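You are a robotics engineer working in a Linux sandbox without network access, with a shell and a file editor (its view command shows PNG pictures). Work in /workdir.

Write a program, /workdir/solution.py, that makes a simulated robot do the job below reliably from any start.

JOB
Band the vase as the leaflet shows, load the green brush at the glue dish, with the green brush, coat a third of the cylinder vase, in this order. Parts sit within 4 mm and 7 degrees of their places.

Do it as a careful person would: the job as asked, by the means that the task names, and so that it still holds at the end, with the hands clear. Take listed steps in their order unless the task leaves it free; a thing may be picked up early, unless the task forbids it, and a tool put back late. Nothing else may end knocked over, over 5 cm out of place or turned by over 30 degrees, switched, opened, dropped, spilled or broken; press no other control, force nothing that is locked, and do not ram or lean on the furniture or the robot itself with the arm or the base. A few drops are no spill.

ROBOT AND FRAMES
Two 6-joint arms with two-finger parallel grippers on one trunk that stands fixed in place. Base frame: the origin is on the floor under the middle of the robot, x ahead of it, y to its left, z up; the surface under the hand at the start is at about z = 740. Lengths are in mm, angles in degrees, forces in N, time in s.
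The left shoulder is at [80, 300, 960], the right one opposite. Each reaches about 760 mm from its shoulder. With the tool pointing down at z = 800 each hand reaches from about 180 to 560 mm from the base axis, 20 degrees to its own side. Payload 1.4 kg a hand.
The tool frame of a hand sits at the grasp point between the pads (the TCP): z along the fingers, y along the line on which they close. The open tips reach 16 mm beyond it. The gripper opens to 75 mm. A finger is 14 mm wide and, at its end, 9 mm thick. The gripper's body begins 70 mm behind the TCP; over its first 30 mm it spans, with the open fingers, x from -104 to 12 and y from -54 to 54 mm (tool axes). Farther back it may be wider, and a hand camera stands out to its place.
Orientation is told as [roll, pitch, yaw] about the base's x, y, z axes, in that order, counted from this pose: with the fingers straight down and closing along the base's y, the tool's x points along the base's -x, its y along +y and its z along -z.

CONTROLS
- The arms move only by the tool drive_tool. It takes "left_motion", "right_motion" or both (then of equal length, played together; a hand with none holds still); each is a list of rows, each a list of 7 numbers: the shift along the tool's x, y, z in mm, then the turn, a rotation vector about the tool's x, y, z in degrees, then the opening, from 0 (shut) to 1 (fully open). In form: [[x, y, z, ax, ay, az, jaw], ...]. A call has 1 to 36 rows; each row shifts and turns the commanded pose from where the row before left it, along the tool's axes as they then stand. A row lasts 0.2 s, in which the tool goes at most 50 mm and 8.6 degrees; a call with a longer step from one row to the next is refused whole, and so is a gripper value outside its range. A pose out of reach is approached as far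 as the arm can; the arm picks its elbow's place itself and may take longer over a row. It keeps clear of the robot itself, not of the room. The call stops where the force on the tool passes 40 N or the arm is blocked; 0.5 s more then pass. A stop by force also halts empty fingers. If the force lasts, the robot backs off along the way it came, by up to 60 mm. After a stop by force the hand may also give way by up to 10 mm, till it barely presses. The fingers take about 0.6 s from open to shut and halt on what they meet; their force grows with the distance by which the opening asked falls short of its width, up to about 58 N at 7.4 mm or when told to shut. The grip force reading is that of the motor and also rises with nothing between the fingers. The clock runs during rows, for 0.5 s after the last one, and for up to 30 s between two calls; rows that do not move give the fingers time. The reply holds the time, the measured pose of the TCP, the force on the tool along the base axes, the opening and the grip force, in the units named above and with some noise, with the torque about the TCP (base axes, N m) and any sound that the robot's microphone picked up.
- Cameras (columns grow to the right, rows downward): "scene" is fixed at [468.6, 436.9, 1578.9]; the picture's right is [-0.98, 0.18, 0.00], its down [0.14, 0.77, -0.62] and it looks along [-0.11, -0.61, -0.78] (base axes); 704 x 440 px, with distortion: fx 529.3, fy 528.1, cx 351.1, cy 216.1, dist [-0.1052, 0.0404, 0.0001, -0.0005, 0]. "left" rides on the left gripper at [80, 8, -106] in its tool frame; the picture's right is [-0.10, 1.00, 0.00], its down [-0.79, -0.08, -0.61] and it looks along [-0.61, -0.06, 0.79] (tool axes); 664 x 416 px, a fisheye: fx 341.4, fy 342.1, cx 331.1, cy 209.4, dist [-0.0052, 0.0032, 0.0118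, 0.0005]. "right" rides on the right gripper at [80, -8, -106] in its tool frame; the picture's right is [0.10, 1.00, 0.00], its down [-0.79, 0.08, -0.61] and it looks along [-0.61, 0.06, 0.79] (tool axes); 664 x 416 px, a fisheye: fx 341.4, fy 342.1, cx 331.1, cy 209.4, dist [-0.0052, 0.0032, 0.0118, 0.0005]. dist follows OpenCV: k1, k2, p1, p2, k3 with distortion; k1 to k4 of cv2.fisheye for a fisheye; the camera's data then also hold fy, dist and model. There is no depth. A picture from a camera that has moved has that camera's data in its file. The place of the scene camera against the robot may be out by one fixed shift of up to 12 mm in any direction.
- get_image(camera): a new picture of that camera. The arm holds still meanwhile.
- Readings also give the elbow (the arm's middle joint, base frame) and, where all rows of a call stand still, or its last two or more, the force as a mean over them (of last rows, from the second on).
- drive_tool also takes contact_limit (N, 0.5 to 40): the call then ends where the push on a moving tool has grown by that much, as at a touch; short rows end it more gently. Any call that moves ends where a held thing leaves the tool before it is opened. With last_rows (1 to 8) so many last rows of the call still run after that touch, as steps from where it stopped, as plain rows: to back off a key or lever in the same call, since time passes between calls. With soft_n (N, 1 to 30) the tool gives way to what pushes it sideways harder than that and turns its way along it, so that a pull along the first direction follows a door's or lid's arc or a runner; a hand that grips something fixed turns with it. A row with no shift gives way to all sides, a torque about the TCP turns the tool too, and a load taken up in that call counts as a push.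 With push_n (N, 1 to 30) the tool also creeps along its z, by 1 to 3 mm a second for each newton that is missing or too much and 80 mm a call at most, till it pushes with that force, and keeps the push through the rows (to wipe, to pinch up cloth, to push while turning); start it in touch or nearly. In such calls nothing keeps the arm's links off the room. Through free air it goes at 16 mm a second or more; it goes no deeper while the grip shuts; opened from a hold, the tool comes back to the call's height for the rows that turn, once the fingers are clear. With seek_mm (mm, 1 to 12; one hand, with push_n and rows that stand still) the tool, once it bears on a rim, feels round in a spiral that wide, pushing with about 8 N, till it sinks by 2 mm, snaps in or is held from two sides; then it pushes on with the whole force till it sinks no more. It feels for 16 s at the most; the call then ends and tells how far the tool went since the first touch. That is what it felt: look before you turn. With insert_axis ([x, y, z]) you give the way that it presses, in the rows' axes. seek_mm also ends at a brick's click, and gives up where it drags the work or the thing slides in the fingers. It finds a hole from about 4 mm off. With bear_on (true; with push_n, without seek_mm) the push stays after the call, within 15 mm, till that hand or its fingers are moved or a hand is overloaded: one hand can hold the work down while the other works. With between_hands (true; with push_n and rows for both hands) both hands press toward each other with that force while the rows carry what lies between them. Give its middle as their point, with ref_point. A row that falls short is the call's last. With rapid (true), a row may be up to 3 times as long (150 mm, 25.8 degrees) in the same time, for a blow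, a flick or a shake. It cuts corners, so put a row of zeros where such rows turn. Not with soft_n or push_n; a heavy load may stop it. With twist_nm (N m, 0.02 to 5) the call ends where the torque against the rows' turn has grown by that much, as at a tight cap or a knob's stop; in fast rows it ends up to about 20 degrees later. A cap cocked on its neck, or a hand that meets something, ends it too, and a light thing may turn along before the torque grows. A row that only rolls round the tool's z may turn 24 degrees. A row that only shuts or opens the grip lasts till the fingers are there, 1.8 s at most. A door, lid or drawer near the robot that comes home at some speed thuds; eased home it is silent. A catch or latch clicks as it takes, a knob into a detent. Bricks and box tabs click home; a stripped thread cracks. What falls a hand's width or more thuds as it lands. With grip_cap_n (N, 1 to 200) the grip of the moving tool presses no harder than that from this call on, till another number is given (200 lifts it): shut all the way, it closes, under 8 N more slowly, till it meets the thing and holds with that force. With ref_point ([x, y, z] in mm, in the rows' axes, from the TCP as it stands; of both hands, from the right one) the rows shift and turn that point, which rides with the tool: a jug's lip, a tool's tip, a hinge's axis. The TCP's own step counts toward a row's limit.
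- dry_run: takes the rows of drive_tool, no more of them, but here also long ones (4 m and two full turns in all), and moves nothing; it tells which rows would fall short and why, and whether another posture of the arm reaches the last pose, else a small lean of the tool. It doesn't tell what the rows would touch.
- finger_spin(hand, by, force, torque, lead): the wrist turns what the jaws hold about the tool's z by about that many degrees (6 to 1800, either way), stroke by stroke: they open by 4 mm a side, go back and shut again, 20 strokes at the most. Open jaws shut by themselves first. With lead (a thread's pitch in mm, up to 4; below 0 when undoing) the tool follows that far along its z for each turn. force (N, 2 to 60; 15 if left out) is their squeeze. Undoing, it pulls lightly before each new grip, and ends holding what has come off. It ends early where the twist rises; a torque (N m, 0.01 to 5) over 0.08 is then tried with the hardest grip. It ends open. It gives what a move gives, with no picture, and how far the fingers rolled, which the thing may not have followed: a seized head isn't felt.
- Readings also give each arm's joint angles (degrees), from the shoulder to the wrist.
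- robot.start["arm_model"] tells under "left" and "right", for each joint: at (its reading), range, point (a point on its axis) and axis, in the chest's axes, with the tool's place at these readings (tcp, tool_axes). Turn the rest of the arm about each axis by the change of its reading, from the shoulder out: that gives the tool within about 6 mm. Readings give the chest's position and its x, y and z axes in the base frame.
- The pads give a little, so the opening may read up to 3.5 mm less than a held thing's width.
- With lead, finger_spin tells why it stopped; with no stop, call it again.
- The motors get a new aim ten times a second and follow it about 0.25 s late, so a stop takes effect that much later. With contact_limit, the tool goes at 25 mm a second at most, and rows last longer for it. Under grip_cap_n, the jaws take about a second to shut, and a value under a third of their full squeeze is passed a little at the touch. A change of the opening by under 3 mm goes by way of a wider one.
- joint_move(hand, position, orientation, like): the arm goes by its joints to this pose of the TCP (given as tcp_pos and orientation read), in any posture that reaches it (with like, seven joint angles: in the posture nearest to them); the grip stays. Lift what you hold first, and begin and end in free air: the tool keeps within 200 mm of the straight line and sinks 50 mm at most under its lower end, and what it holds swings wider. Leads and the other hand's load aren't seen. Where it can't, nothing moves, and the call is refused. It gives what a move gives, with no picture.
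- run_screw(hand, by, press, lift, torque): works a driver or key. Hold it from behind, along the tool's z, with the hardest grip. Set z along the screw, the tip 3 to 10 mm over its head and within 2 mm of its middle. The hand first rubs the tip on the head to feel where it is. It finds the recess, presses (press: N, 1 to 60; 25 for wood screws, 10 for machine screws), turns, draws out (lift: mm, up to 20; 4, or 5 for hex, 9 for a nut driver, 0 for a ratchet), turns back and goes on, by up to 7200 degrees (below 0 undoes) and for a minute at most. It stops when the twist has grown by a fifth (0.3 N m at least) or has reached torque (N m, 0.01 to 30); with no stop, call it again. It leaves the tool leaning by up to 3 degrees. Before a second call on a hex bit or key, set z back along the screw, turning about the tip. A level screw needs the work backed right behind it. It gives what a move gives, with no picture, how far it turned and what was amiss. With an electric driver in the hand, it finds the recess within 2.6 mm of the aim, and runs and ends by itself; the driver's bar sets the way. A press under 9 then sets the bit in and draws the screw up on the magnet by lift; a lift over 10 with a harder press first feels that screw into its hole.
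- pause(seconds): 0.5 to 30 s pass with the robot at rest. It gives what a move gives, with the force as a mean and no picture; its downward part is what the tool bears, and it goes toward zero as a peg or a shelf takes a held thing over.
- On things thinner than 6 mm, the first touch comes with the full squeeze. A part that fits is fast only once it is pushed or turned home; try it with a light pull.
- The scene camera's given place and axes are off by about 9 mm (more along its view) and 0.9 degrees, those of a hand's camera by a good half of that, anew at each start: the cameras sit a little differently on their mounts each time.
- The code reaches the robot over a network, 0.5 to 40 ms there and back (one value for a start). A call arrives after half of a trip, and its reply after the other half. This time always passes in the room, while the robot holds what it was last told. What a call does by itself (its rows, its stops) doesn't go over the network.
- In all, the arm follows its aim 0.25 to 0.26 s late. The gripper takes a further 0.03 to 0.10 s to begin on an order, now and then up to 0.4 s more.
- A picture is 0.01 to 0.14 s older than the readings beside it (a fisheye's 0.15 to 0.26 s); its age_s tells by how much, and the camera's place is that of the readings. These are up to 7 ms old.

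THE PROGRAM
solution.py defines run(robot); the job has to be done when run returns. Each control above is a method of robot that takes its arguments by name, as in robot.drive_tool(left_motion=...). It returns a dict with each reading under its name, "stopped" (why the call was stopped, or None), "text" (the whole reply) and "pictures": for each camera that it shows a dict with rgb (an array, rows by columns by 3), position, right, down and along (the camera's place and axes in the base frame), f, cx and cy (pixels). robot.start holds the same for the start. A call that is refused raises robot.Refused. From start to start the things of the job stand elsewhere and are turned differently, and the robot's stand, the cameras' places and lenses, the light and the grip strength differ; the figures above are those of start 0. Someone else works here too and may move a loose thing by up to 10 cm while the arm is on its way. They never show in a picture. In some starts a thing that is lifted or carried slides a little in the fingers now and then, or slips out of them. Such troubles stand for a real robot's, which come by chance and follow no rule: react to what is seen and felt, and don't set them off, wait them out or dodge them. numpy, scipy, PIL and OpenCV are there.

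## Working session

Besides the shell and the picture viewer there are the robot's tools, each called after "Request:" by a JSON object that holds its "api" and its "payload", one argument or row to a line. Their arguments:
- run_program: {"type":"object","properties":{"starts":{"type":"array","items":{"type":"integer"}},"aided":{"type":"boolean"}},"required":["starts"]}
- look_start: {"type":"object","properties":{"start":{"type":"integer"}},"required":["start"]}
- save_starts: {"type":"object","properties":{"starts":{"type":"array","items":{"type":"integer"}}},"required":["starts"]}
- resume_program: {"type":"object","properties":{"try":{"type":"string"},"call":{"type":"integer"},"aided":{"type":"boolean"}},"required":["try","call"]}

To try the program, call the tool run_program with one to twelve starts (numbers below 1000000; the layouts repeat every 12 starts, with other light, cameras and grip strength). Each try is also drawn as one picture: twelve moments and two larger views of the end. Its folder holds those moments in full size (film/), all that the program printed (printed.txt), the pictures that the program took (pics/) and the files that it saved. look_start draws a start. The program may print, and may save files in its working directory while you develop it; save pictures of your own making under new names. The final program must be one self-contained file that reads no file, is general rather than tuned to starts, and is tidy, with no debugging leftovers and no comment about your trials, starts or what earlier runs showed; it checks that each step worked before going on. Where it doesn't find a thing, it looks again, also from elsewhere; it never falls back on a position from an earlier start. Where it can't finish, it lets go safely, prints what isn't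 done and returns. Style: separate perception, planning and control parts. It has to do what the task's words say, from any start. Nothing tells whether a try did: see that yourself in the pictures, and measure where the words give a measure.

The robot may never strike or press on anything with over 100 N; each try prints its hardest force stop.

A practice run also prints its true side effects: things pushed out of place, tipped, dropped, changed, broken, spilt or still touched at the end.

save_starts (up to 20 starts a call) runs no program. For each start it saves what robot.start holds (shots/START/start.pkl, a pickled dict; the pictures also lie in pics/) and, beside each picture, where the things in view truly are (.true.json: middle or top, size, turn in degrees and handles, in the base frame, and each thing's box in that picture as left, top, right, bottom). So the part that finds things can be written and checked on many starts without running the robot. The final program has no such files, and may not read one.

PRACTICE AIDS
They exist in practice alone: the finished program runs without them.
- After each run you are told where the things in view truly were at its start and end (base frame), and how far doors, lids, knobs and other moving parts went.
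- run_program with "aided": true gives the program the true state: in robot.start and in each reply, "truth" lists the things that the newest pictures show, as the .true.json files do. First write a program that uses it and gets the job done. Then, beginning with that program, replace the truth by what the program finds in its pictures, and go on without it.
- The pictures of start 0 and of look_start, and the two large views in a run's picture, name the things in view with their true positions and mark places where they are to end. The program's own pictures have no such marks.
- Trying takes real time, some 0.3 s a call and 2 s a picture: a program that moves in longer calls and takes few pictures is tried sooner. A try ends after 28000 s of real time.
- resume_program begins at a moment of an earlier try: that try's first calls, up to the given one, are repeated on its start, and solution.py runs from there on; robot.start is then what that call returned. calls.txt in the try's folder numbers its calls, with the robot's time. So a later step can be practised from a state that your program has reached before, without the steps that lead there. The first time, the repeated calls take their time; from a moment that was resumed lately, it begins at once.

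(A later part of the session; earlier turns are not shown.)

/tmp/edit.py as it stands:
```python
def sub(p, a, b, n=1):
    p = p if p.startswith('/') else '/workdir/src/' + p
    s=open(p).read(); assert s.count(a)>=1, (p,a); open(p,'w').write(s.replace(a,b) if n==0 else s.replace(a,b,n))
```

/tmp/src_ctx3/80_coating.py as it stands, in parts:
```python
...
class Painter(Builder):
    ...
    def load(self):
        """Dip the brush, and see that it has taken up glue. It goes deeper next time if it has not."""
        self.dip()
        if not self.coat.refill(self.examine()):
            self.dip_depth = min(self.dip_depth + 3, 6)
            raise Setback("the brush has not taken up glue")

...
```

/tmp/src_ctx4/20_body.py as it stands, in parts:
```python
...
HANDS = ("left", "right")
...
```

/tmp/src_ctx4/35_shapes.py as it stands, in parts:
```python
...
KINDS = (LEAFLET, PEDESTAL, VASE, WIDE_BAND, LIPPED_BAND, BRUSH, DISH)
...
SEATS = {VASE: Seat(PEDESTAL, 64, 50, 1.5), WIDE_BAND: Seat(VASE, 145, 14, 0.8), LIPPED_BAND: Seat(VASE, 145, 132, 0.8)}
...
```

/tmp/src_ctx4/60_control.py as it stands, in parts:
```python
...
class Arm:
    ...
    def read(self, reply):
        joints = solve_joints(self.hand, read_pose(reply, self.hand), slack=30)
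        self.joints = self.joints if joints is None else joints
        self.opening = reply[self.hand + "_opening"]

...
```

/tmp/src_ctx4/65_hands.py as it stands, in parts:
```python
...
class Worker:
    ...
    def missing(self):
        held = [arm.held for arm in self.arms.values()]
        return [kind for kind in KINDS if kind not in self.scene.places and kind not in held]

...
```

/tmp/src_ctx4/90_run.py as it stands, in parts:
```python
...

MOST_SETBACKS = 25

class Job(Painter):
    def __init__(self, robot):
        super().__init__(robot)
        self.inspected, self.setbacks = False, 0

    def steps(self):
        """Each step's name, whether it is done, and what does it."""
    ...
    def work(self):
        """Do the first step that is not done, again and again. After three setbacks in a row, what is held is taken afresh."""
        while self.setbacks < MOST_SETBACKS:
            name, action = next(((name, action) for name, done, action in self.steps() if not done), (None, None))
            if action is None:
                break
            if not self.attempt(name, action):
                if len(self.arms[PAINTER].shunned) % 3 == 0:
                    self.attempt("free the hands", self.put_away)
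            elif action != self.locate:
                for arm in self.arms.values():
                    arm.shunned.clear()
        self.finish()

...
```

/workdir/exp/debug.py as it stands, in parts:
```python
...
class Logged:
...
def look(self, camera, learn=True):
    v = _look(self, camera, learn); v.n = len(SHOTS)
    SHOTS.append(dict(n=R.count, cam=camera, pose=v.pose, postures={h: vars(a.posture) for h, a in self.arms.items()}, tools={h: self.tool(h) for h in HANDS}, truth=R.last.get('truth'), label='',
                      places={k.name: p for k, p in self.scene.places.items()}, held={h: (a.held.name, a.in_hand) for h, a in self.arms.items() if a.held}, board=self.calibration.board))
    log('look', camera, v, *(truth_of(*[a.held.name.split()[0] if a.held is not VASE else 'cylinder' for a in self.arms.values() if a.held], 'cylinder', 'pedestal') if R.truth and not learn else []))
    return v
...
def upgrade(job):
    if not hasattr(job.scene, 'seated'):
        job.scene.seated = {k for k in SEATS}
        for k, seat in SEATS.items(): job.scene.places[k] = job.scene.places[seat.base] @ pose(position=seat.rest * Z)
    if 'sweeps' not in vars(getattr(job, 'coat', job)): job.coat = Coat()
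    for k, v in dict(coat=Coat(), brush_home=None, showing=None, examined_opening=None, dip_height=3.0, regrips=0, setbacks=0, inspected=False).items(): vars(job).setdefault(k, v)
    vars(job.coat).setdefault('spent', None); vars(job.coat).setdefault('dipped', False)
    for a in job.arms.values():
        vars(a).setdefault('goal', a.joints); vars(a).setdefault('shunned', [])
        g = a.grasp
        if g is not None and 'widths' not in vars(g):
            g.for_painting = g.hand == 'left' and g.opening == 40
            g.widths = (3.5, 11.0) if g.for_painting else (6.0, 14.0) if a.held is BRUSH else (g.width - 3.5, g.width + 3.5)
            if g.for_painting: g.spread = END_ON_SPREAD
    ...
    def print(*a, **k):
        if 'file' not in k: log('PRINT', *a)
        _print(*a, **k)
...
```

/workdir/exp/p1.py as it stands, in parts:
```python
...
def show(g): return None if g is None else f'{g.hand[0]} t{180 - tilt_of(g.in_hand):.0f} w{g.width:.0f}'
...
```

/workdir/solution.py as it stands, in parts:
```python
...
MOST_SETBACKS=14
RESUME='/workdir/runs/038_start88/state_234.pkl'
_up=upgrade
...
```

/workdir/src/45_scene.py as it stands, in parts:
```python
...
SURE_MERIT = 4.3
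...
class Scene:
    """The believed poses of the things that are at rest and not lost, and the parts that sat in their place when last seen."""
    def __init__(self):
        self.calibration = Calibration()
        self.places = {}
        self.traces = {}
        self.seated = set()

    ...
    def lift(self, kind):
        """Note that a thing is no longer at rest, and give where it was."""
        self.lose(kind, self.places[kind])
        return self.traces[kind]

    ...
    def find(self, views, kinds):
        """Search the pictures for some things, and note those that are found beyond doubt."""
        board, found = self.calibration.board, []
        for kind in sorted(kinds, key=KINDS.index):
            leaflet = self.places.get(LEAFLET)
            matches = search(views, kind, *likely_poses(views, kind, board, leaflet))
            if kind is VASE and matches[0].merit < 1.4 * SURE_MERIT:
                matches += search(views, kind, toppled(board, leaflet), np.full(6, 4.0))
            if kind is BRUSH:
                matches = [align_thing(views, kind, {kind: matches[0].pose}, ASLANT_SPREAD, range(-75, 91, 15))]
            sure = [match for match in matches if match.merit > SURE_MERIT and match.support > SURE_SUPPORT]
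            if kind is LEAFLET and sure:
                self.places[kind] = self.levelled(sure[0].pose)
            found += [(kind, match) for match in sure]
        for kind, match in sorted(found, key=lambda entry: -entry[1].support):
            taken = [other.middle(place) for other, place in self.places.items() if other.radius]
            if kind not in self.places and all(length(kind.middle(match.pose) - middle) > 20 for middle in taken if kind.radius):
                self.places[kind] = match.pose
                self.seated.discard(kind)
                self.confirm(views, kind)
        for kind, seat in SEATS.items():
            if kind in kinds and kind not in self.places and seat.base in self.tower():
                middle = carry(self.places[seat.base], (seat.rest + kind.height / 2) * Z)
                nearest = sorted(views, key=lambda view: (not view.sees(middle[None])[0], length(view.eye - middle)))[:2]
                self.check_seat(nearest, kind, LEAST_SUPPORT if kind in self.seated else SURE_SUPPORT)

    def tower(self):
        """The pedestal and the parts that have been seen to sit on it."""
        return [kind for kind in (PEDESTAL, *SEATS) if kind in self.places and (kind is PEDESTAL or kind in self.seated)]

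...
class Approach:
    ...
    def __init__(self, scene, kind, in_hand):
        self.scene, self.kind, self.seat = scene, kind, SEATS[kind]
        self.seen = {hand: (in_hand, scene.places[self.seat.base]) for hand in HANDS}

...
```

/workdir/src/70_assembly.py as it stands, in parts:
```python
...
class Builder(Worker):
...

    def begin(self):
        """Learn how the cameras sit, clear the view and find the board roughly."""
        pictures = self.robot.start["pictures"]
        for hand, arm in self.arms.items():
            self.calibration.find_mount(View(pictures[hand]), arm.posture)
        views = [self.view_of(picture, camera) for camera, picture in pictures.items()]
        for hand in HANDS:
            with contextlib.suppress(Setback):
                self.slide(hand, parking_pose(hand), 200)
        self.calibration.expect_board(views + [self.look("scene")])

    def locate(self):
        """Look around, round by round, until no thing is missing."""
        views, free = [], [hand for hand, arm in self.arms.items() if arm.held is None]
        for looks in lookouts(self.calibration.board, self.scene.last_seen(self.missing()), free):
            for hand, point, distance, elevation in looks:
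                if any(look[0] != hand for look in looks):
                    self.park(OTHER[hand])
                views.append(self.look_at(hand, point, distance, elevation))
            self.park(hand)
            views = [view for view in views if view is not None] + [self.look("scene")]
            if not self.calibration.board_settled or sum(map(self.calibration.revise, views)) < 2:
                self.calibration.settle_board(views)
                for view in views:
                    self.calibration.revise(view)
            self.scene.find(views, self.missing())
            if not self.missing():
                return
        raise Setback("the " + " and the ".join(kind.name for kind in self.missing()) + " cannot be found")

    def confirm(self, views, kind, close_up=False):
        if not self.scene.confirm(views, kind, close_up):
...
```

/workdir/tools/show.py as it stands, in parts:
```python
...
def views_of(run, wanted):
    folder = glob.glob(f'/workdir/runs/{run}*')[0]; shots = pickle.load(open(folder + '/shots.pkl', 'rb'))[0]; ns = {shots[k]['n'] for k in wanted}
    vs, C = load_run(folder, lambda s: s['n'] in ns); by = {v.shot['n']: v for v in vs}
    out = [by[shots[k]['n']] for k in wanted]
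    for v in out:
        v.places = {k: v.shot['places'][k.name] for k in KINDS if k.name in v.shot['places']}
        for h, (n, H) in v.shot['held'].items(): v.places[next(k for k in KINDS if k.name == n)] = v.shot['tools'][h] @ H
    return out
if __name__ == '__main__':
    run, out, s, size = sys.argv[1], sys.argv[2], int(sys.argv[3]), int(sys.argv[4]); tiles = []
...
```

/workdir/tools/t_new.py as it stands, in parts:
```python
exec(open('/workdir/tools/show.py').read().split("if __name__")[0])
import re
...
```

View /tmp/o.png

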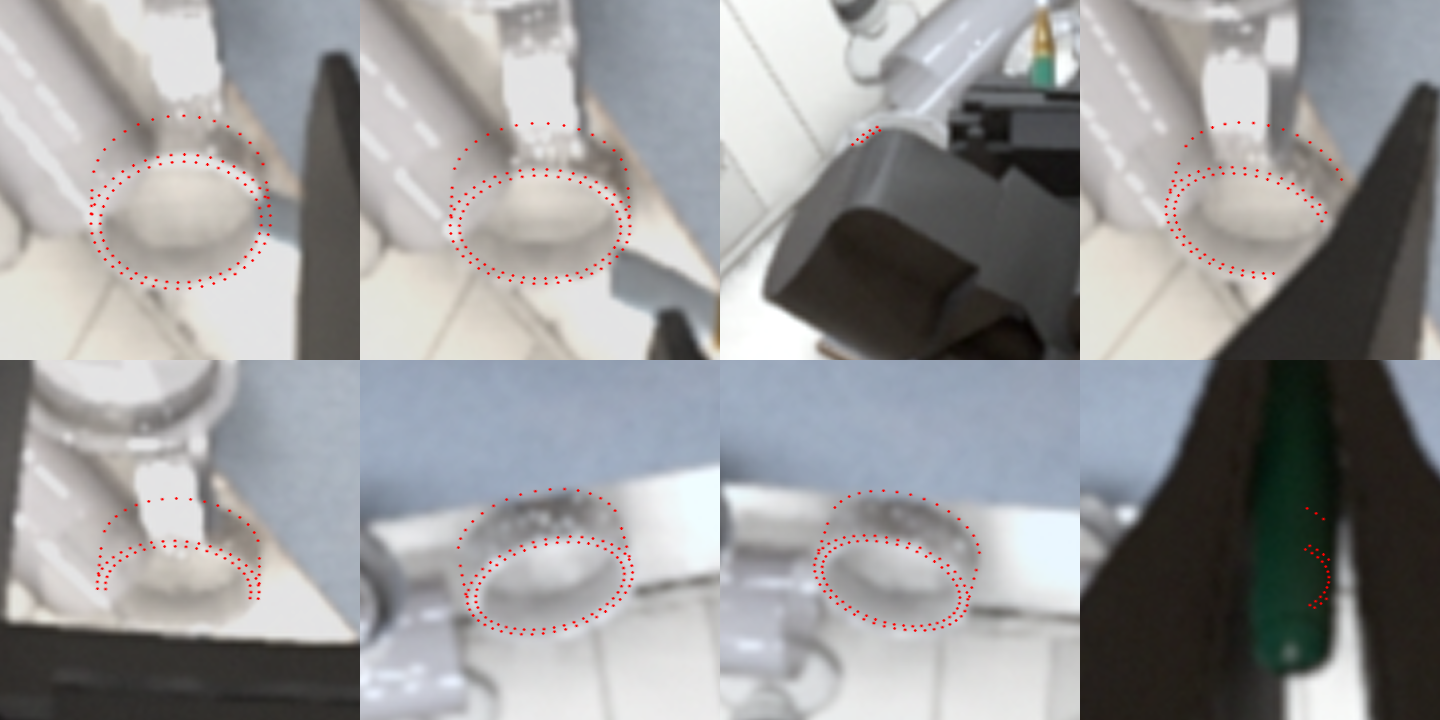

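```bash
cd /workdir; cat > /tmp/e3.py <<'EOF'
exec(open('/workdir/tools/edit.py').read())
S='/workdir/src/45_scene.py'
sub(S, '''        """Search the pictures for some things, and note those that are found beyond doubt."""''',
'''        """Search the pictures for some things. Note those that are found beyond doubt, and where the others are worth a nearer look."""''')
sub(S, '''            found += [(kind, match) for match in sure]
''', '''            if matches[0].merit > SURE_MERIT and not sure and kind not in self.seated:
                self.traces[kind] = matches[0].pose
            found += [(kind, match) for match in sure]
''')
A='/workdir/src/70_assembly.py'
sub(A, '''    def begin(self):''', '''    def __init__(self, robot):
        super().__init__(robot)
        self.vain_searches = 0

    def begin(self):''')
sub(A, '''        views, free = [], [hand for hand, arm in self.arms.items() if arm.held is None]
''', '''        free = [hand for hand, arm in self.arms.items() if arm.held is None]
        views = [self.look(hand) for hand in HANDS if hand not in free]
''')
sub(A, '''            if not self.missing():
                return
        raise''', '''            if not self.missing():
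                self.vain_searches = 0
                return
        self.vain_searches += 1
        raise''')
R='/workdir/src/90_run.py'
sub(R, 'MOST_SETBACKS = 25', 'MOST_SETBACKS, MOST_VAIN_SEARCHES = 20, 3')
sub(R, 'while self.setbacks < MOST_SETBACKS:', 'while self.setbacks < MOST_SETBACKS and self.vain_searches < MOST_VAIN_SEARCHES:')
sub('/workdir/exp/debug.py', 'setbacks=0, inspected', 'setbacks=0, vain_searches=0, inspected')
EOF
python /tmp/e3.py; tools/mk.sh "MOST_SETBACKS=14" "MOST_VAIN_SEARCHES=2"; python tools/smoke.py 2>&1 | tail -3
cat > /tmp/t.py <<'EOF'
exec(open('/workdir/tools/show.py').read().split("if __name__")[0])
# re-find a lost tower from the views that run 038 / 88 took after its false alarm
shots = pickle.load(open('/workdir/runs/038_start88/shots.pkl', 'rb'))[0]
ns=[85,86,87,88]
vs=views_of('038_start88',ns)
print([(v.cam, v.shot['n']) for v in vs])
s=Scene(); s.calibration=vs[-1].cal; s.places={k: vs[0].shot['places'][k.name] for k in KINDS if k.name in vs[0].shot['places']}; s.seated=set(SEATS)
T=s.tower(); [s.lift(k) for k in T]
s.find(vs, T); print([k.name for k in s.tower()])
EOF
OMP_NUM_THREADS=1 python /tmp/t.py
```

```text
Stop

sim time 0.0 calls 2 pics 0 cpu 2
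[('left', 236), ('right', 242), ('scene', 244), ('right', 246)]
['pedestal', 'vase', 'wide band', 'lipped band']
```

Request:
{"api": "run_program", "payload": {
  "starts": [96,97,98,99,100,101,102,103,104,105,106,107],
  "aided": false
}}

```text
start 96: the program ran to its end; ended at 1407 s after 613 calls; force stops 0; side effects: none; picture: runs/040_start96/film.png
truly, at the start (base frame, mm): glass pedestal middle [410.0, -245.0, 780.0], turned 48.0 degrees; cylinder vase middle [534.0, -84.0, 820.0], turned -95.0 degrees; wide rhinestone band middle [208.0, -277.0, 757.0], turned -142.0 degrees; lipped rhinestone band middle [310.0, -334.0, 756.0], turned -101.0 degrees; green brush middle [331.0, -97.0, 771.0], turned -130.0 degrees; glue dish middle [621.0, 40.0, 753.0], turned -3.0 degrees; vase leaflet middle [526.0, -386.0, 873.0], turned -132.0 degrees; vase project board middle [385.0, -158.0, 756.0], turned -130.0 degrees
truly, at the end (base frame, mm): glass pedestal middle [412.0, -250.0, 780.0], turned 50.0 degrees; cylinder vase middle [412.0, -250.0, 870.0], turned -123.0 degrees; wide rhinestone band middle [411.0, -250.0, 822.0], turned 68.0 degrees; lipped rhinestone band middle [411.0, -250.0, 938.0], turned -45.0 degrees; green brush middle [333.0, -97.0, 771.0], turned -130.0 degrees; glue dish middle [623.0, 39.0, 753.0], turned -3.0 degrees; vase leaflet middle [526.0, -386.0, 873.0], turned -132.0 degrees; vase project board middle [385.0, -158.0, 756.0], turned -130.0 degrees
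Setback in 'coat a third of the vase': the left hand cannot reach that far.
The vase is banded and coated, and the brush is back.
By the glue that has left the bristles, about 39% of the vase is coated.
sim time 1407.0 calls 613 pics 170 cpu 242

start 97: the program ran to its end; ended at 1744 s after 755 calls; force stops 0; side effects: none; picture: runs/040_start97/film.png
truly, at the start (base frame, mm): glass pedestal middle [453.0, -74.0, 780.0], turned -140.0 degrees; cylinder vase middle [612.0, -80.0, 809.0], turned 90.0 degrees; wide rhinestone band middle [240.0, -146.0, 758.0], turned 24.0 degrees; lipped rhinestone band middle [406.0, -231.0, 753.0], turned 117.0 degrees; green brush middle [362.0, 16.0, 771.0], turned -135.0 degrees; glue dish middle [709.0, 131.0, 753.0], turned 20.0 degrees; vase project board middle [410.0, -49.0, 756.0], turned -135.0 degrees; vase leaflet middle [630.0, -213.0, 873.0], turned -135.0 degrees
truly, at the end (base frame, mm): glass pedestal middle [452.0, -75.0, 780.0], turned -140.0 degrees; cylinder vase middle [453.0, -75.0, 870.0], turned 168.0 degrees; wide rhinestone band middle [453.0, -75.0, 822.0], turned -126.0 degrees; lipped rhinestone band middle [453.0, -75.0, 938.0], turned 173.0 degrees; green brush middle [363.0, 12.0, 770.0], turned -134.0 degrees; glue dish middle [711.0, 128.0, 753.0], turned 19.0 degrees; vase project board middle [409.0, -51.0, 756.0], turned -135.0 degrees; vase leaflet middle [630.0, -213.0, 873.0], turned -135.0 degrees
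Setback in 'seat the wide band': the wide band is not where it was.
Setback in 'seat the wide band': the wide band is not where it was.
Setback in 'seat the wide band': the wide band is not where it was.
Setback in 'see how the brush sits in the fingers': the left arm stopped: stopped in row 15 (left hand): the held thing left the tool; the commanded pose is now the measured one.
Setback in 'take the brush': the brush had to be laid down to be taken in another way.
Setback in 'see how the brush sits in the fingers': the left arm stopped: stopped in row 17 (left hand): the held thing left the tool; the commanded pose is now the measured one.
Setback in 'take the brush': the brush had to be laid down to be taken in another way.
Setback in 'coat a third of the vase': the left arm stopped: stopped in row 12 (left hand): the held thing left the tool; the commanded pose is now the measured one.
Setback in 'take the brush': the brush had to be laid down to be taken in another way.
The vase is banded and coated, and the brush is back.
By the glue that has left the bristles, about 42% of the vase is coated.
sim time 1744.2 calls 755 pics 230 cpu 383

start 98: the program ran to its end; ended at 1118 s after 506 calls; force stops 0; side effects: none; picture: runs/040_start98/film.png
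truly, at the start (base frame, mm): glass pedestal middle [579.0, -48.0, 780.0], turned 80.0 degrees; cylinder vase middle [571.0, 90.0, 820.0], turned 145.0 degrees; wide rhinestone band middle [411.0, -247.0, 758.0], turned 159.0 degrees; lipped rhinestone band middle [513.0, -210.0, 756.0], turned -154.0 degrees; green brush middle [400.0, -85.0, 771.0], turned -89.0 degrees; glue dish middle [482.0, 258.0, 753.0], turned -109.0 degrees; vase project board middle [480.0, -96.0, 756.0], turned -89.0 degrees
truly, at the end (base frame, mm): glass pedestal middle [526.0, -76.0, 780.0], turned 79.0 degrees; cylinder vase middle [527.0, -76.0, 870.0], turned 110.0 degrees; wide rhinestone band middle [527.0, -76.0, 822.0], turned -133.0 degrees; lipped rhinestone band middle [526.0, -76.0, 938.0], turned -150.0 degrees; green brush middle [400.0, -87.0, 771.0], turned -89.0 degrees; glue dish middle [488.0, 258.0, 753.0], turned -108.0 degrees; vase project board middle [480.0, -97.0, 756.0], turned -89.0 degrees
The vase is banded and coated, and the brush is back.
By the glue that has left the bristles, about 41% of the vase is coated.
sim time 1117.5 calls 506 pics 149 cpu 195

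start 99: the program ran to its end; ended at 686 s after 317 calls; force stops 0; side effects: none; picture: runs/040_start99/film.png
truly, at the start (base frame, mm): glass pedestal middle [457.0, 54.0, 780.0], turned -54.0 degrees; cylinder vase middle [552.0, -112.0, 820.0], turned 50.0 degrees; wide rhinestone band middle [276.0, -191.0, 758.0], turned -135.0 degrees; lipped rhinestone band middle [344.0, -322.0, 754.0], turned 37.0 degrees; green brush middle [277.0, -37.0, 746.0], turned -132.0 degrees; glue dish middle [641.0, 76.0, 753.0], turned 177.0 degrees; vase project board middle [410.0, -120.0, 756.0], turned -135.0 degrees; vase leaflet middle [653.0, -225.0, 873.0], turned -132.0 degrees
truly, at the end (base frame, mm): glass pedestal middle [458.0, 54.0, 780.0], turned -54.0 degrees; cylinder vase middle [458.0, 55.0, 870.0], turned 63.0 degrees; wide rhinestone band middle [459.0, 55.0, 822.0], turned -80.0 degrees; lipped rhinestone band middle [458.0, 54.0, 938.0], turned 157.0 degrees; green brush middle [281.0, -31.0, 745.0], turned -132.0 degrees; glue dish middle [642.0, 75.0, 753.0], turned 177.0 degrees; vase project board middle [410.0, -120.0, 756.0], turned -135.0 degrees; vase leaflet middle [653.0, -225.0, 873.0], turned -132.0 degrees
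The vase is banded and coated, and the brush is back.
By the glue that has left the bristles, about 40% of the vase is coated.
sim time 686.1 calls 317 pics 100 cpu 138

start 100: the program ran to its end; ended at 999 s after 361 calls; force stops 0; side effects: none; picture: runs/040_start100/film.png
truly, at the start (base frame, mm): glass pedestal middle [416.0, -247.0, 780.0], turned 151.0 degrees; cylinder vase middle [511.0, -137.0, 820.0], turned -149.0 degrees; wide rhinestone band middle [208.0, -256.0, 758.0], turned -100.0 degrees; lipped rhinestone band middle [217.0, -397.0, 748.0], turned 138.0 degrees; green brush middle [287.0, -67.0, 750.0], turned -120.0 degrees; glue dish middle [620.0, 40.0, 753.0], turned 159.0 degrees; vase leaflet middle [594.0, -318.0, 873.0], turned -135.0 degrees; vase project board middle [375.0, -156.0, 756.0], turned -135.0 degrees
truly, at the end (base frame, mm): glass pedestal middle [401.0, -237.0, 780.0], turned 157.0 degrees; cylinder vase middle [401.0, -237.0, 870.0], turned -154.0 degrees; wide rhinestone band middle [401.0, -237.0, 822.0], turned 92.0 degrees; lipped rhinestone band middle [401.0, -237.0, 938.0], turned -103.0 degrees; green brush middle [299.0, -93.0, 771.0], turned -129.0 degrees; glue dish middle [620.0, 40.0, 753.0], turned 159.0 degrees; vase project board middle [352.0, -150.0, 756.0], turned -129.0 degrees; vase leaflet middle [594.0, -318.0, 873.0], turned -135.0 degrees
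Setback in 'take the brush': the brush had to be laid down to be taken in another way.
Setback in 'take the brush': the brush has shifted in the fingers.
Setback in 'take the brush': the brush has shifted in the fingers.
Setback in 'free the hands': the brush is not where it was.
Setback in 'take the brush': the brush had to be laid down to be taken in another way.
Setback in 'take the brush': the brush has shifted in the fingers.
Setback in 'coat a third of the vase': the vase is not where it was.
Setback in 'find the things': the wide band and the lipped band cannot be found.
Setback in 'find the things': the wide band and the lipped band cannot be found.
Setback in 'free the hands': the brush is not where it was.
Not done: find the things; seat the vase; seat the wide band; seat the lipped band; take the brush; see how the brush sits in the fingers; coat a third of the vase; check the banded vase.
By the glue that has left the bristles, about 0% of the vase is coated.
sim time 999.1 calls 361 pics 130 cpu 445

start 101: the program ran to its end; ended at 963 s after 424 calls; force stops 0; side effects: none; picture: runs/040_start101/film.png
truly, at the start (base frame, mm): glass pedestal middle [437.0, 123.0, 780.0], turned -2.0 degrees; cylinder vase middle [550.0, -48.0, 820.0], turned 145.0 degrees; wide rhinestone band middle [200.0, -149.0, 758.0], turned 99.0 degrees; lipped rhinestone band middle [341.0, -277.0, 756.0], turned -115.0 degrees; green brush middle [242.0, -8.0, 746.0], turned 47.0 degrees; glue dish middle [693.0, 92.0, 753.0], turned -19.0 degrees; vase project board middle [375.0, -85.0, 756.0], turned -135.0 degrees; vase leaflet middle [584.0, -256.0, 873.0], turned -137.0 degrees
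truly, at the end (base frame, mm): glass pedestal middle [428.0, -94.0, 780.0], turned -22.0 degrees; cylinder vase middle [429.0, -94.0, 870.0], turned 135.0 degrees; wide rhinestone band middle [428.0, -94.0, 822.0], turned 177.0 degrees; lipped rhinestone band middle [428.0, -94.0, 938.0], turned -50.0 degrees; green brush middle [249.0, -12.0, 745.0], turned 49.0 degrees; glue dish middle [696.0, 91.0, 753.0], turned -19.0 degrees; vase leaflet middle [584.0, -256.0, 873.0], turned -137.0 degrees; vase project board middle [375.0, -85.0, 756.0], turned -135.0 degrees
The vase is banded and coated, and the brush is back.
By the glue that has left the bristles, about 39% of the vase is coated.
sim time 963.2 calls 424 pics 129 cpu 208

start 102: the program ran to its end; ended at 1048 s after 469 calls; force stops 0; side effects: none; picture: runs/040_start102/film.png
truly, at the start (base frame, mm): glass pedestal middle [498.0, -143.0, 780.0], turned 44.0 degrees; cylinder vase middle [679.0, -11.0, 820.0], turned -92.0 degrees; wide rhinestone band middle [320.0, -114.0, 758.0], turned 10.0 degrees; lipped rhinestone band middle [395.0, -222.0, 756.0], turned 24.0 degrees; green brush middle [449.0, 10.0, 771.0], turned -141.0 degrees; glue dish middle [718.0, 174.0, 753.0], turned 173.0 degrees; vase project board middle [490.0, -59.0, 756.0], turned -141.0 degrees; vase leaflet middle [701.0, -213.0, 873.0], turned -134.0 degrees
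truly, at the end (base frame, mm): glass pedestal middle [498.0, -144.0, 780.0], turned 44.0 degrees; cylinder vase middle [499.0, -145.0, 870.0], turned -99.0 degrees; wide rhinestone band middle [500.0, -145.0, 822.0], turned -17.0 degrees; lipped rhinestone band middle [500.0, -145.0, 938.0], turned 31.0 degrees; green brush middle [453.0, 13.0, 771.0], turned -139.0 degrees; glue dish middle [721.0, 172.0, 753.0], turned 173.0 degrees; vase project board middle [490.0, -60.0, 756.0], turned -141.0 degrees
The vase is banded and coated, and the brush is back.
By the glue that has left the bristles, about 39% of the vase is coated.
sim time 1048.0 calls 469 pics 144 cpu 184

start 103: the program ran to its end; ended at 1076 s after 487 calls; force stops 0; side effects: none; picture: runs/040_start103/film.png
truly, at the start (base frame, mm): glass pedestal middle [437.0, -150.0, 780.0], turned -127.0 degrees; cylinder vase middle [508.0, 60.0, 820.0], turned 118.0 degrees; wide rhinestone band middle [311.0, -85.0, 758.0], turned -135.0 degrees; lipped rhinestone band middle [346.0, -225.0, 753.0], turned -23.0 degrees; green brush middle [330.0, 69.0, 746.0], turned -138.0 degrees; glue dish middle [626.0, 211.0, 753.0], turned 42.0 degrees; vase leaflet middle [628.0, -203.0, 873.0], turned -135.0 degrees; vase project board middle [445.0, -14.0, 756.0], turned -135.0 degrees; teal ribbon spool middle [354.0, -714.0, 754.0], turned -135.0 degrees
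truly, at the end (base frame, mm): glass pedestal middle [438.0, -151.0, 780.0], turned -127.0 degrees; cylinder vase middle [438.0, -152.0, 870.0], turned 89.0 degrees; wide rhinestone band middle [438.0, -152.0, 822.0], turned -176.0 degrees; lipped rhinestone band middle [438.0, -151.0, 938.0], turned -69.0 degrees; green brush middle [328.0, 65.0, 746.0], turned -138.0 degrees; glue dish middle [629.0, 210.0, 753.0], turned 43.0 degrees; vase leaflet middle [628.0, -203.0, 873.0], turned -135.0 degrees; vase project board middle [446.0, -14.0, 756.0], turned -135.0 degrees
The vase is banded and coated, and the brush is back.
By the glue that has left the bristles, about 39% of the vase is coated.
sim time 1076.1 calls 487 pics 145 cpu 181

start 104: the program ran to its end; ended at 1244 s after 555 calls; force stops 0; side effects: none; picture: runs/040_start104/film.png
truly, at the start (base frame, mm): glass pedestal middle [498.0, 154.0, 778.0], turned -48.0 degrees; cylinder vase middle [503.0, 11.0, 820.0], turned -46.0 degrees; wide rhinestone band middle [311.0, -156.0, 758.0], turned -135.0 degrees; lipped rhinestone band middle [363.0, -284.0, 756.0], turned -50.0 degrees; green brush middle [362.0, 7.0, 750.0], turned 65.0 degrees; glue dish middle [759.0, 116.0, 753.0], turned -101.0 degrees; vase project board middle [445.0, -85.0, 756.0], turned -135.0 degrees; vase leaflet middle [653.0, -240.0, 873.0], turned -133.0 degrees
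truly, at the end (base frame, mm): glass pedestal middle [470.0, -122.0, 780.0], turned -78.0 degrees; cylinder vase middle [471.0, -122.0, 870.0], turned -78.0 degrees; wide rhinestone band middle [471.0, -122.0, 822.0], turned -127.0 degrees; lipped rhinestone band middle [471.0, -121.0, 938.0], turned -103.0 degrees; green brush middle [336.0, 23.0, 746.0], turned 65.0 degrees; glue dish middle [760.0, 116.0, 753.0], turned -101.0 degrees; vase project board middle [446.0, -85.0, 756.0], turned -135.0 degrees; vase leaflet middle [653.0, -240.0, 873.0], turned -133.0 degrees
Setback in 'seat the wide band': the wide band is not where it was.
Setback in 'take the brush': the brush has swung round in the fingers.
Setback in 'take the brush': the brush has shifted in the fingers.
Setback in 'take the brush': the brush had to be laid down to be taken in another way.
The vase is banded and coated, and the brush is back.
By the glue that has left the bristles, about 39% of the vase is coated.
sim time 1243.7 calls 555 pics 159 cpu 235

start 105: the program ran to its end; ended at 1188 s after 540 calls; force stops 0; side effects: none; picture: runs/040_start105/film.png
truly, at the start (base frame, mm): glass pedestal middle [512.0, -98.0, 780.0], turned 177.0 degrees; cylinder vase middle [573.0, 2.0, 820.0], turned -138.0 degrees; wide rhinestone band middle [317.0, -116.0, 758.0], turned -41.0 degrees; lipped rhinestone band middle [392.0, -202.0, 756.0], turned -46.0 degrees; green brush middle [449.0, 5.0, 771.0], turned -138.0 degrees; glue dish middle [734.0, 169.0, 753.0], turned -82.0 degrees; vase project board middle [493.0, -62.0, 756.0], turned -138.0 degrees; vase leaflet middle [688.0, -264.0, 873.0], turned -145.0 degrees
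truly, at the end (base frame, mm): glass pedestal middle [512.0, -100.0, 780.0], turned 177.0 degrees; cylinder vase middle [513.0, -100.0, 870.0], turned -166.0 degrees; wide rhinestone band middle [512.0, -100.0, 822.0], turned -77.0 degrees; lipped rhinestone band middle [513.0, -99.0, 938.0], turned -51.0 degrees; green brush middle [450.0, 6.0, 771.0], turned -138.0 degrees; glue dish middle [735.0, 169.0, 753.0], turned -82.0 degrees; vase project board middle [494.0, -62.0, 756.0], turned -138.0 degrees; vase leaflet middle [688.0, -264.0, 873.0], turned -145.0 degrees
The vase is banded and coated, and the brush is back.
By the glue that has left the bristles, about 38% of the vase is coated.
sim time 1187.8 calls 540 pics 151 cpu 196

start 106: the program ran to its end; ended at 1170 s after 521 calls; force stops 0; side effects: none; picture: runs/040_start106/film.png
truly, at the start (base frame, mm): glass pedestal middle [551.0, 182.0, 779.0], turned -49.0 degrees; cylinder vase middle [661.0, 121.0, 812.0], turned -134.0 degrees; wide rhinestone band middle [327.0, -69.0, 758.0], turned -139.0 degrees; lipped rhinestone band middle [424.0, -141.0, 756.0], turned 132.0 degrees; green brush middle [434.0, 39.0, 754.0], turned 155.0 degrees; glue dish middle [659.0, 305.0, 753.0], turned 20.0 degrees; vase project board middle [445.0, -14.0, 756.0], turned -135.0 degrees; vase leaflet middle [683.0, -128.0, 873.0], turned -134.0 degrees; teal ribbon spool middle [354.0, -714.0, 754.0], turned -135.0 degrees
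truly, at the end (base frame, mm): glass pedestal middle [450.0, -49.0, 780.0], turned -78.0 degrees; cylinder vase middle [450.0, -48.0, 870.0], turned -162.0 degrees; wide rhinestone band middle [451.0, -48.0, 822.0], turned -143.0 degrees; lipped rhinestone band middle [450.0, -49.0, 938.0], turned 120.0 degrees; green brush middle [438.0, 43.0, 754.0], turned 155.0 degrees; glue dish middle [659.0, 305.0, 753.0], turned 20.0 degrees; vase project board middle [446.0, -14.0, 756.0], turned -135.0 degrees
The vase is banded and coated, and the brush is back.
By the glue that has left the bristles, about 38% of the vase is coated.
sim time 1169.8 calls 521 pics 155 cpu 193

start 107: the program ran to its end; ended at 785 s after 358 calls; force stops 0; side effects: none; picture: runs/040_start107/film.png
truly, at the start (base frame, mm): glass pedestal middle [499.0, 25.0, 780.0], turned 136.0 degrees; cylinder vase middle [669.0, -38.0, 812.0], turned -32.0 degrees; wide rhinestone band middle [271.0, -45.0, 758.0], turned -56.0 degrees; lipped rhinestone band middle [366.0, -216.0, 754.0], turned 57.0 degrees; green brush middle [346.0, -29.0, 754.0], turned -45.0 degrees; glue dish middle [649.0, 181.0, 753.0], turned 42.0 degrees; vase leaflet middle [665.0, -177.0, 873.0], turned -135.0 degrees; vase project board middle [445.0, -14.0, 756.0], turned -135.0 degrees; teal ribbon spool middle [354.0, -714.0, 754.0], turned -135.0 degrees
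truly, at the end (base frame, mm): glass pedestal middle [499.0, 24.0, 780.0], turned 136.0 degrees; cylinder vase middle [499.0, 25.0, 870.0], turned 16.0 degrees; wide rhinestone band middle [500.0, 26.0, 822.0], turned 3.0 degrees; lipped rhinestone band middle [499.0, 25.0, 938.0], turned 15.0 degrees; green brush middle [404.0, -42.0, 754.0], turned -45.0 degrees; glue dish middle [650.0, 181.0, 753.0], turned 42.0 degrees; vase project board middle [446.0, -14.0, 756.0], turned -135.0 degrees; vase leaflet middle [665.0, -177.0, 873.0], turned -135.0 degrees
Setback in 'seat the wide band': the left arm stopped: stopped in row 13 (left hand): the held thing left the tool; the commanded pose is now the measured one.
Setback in 'take the brush': the brush is not where it was.
The vase is banded and coated, and the brush is back.
By the glue that has left the bristles, about 40% of the vase is coated.
sim time 784.5 calls 358 pics 113 cpu 187
```

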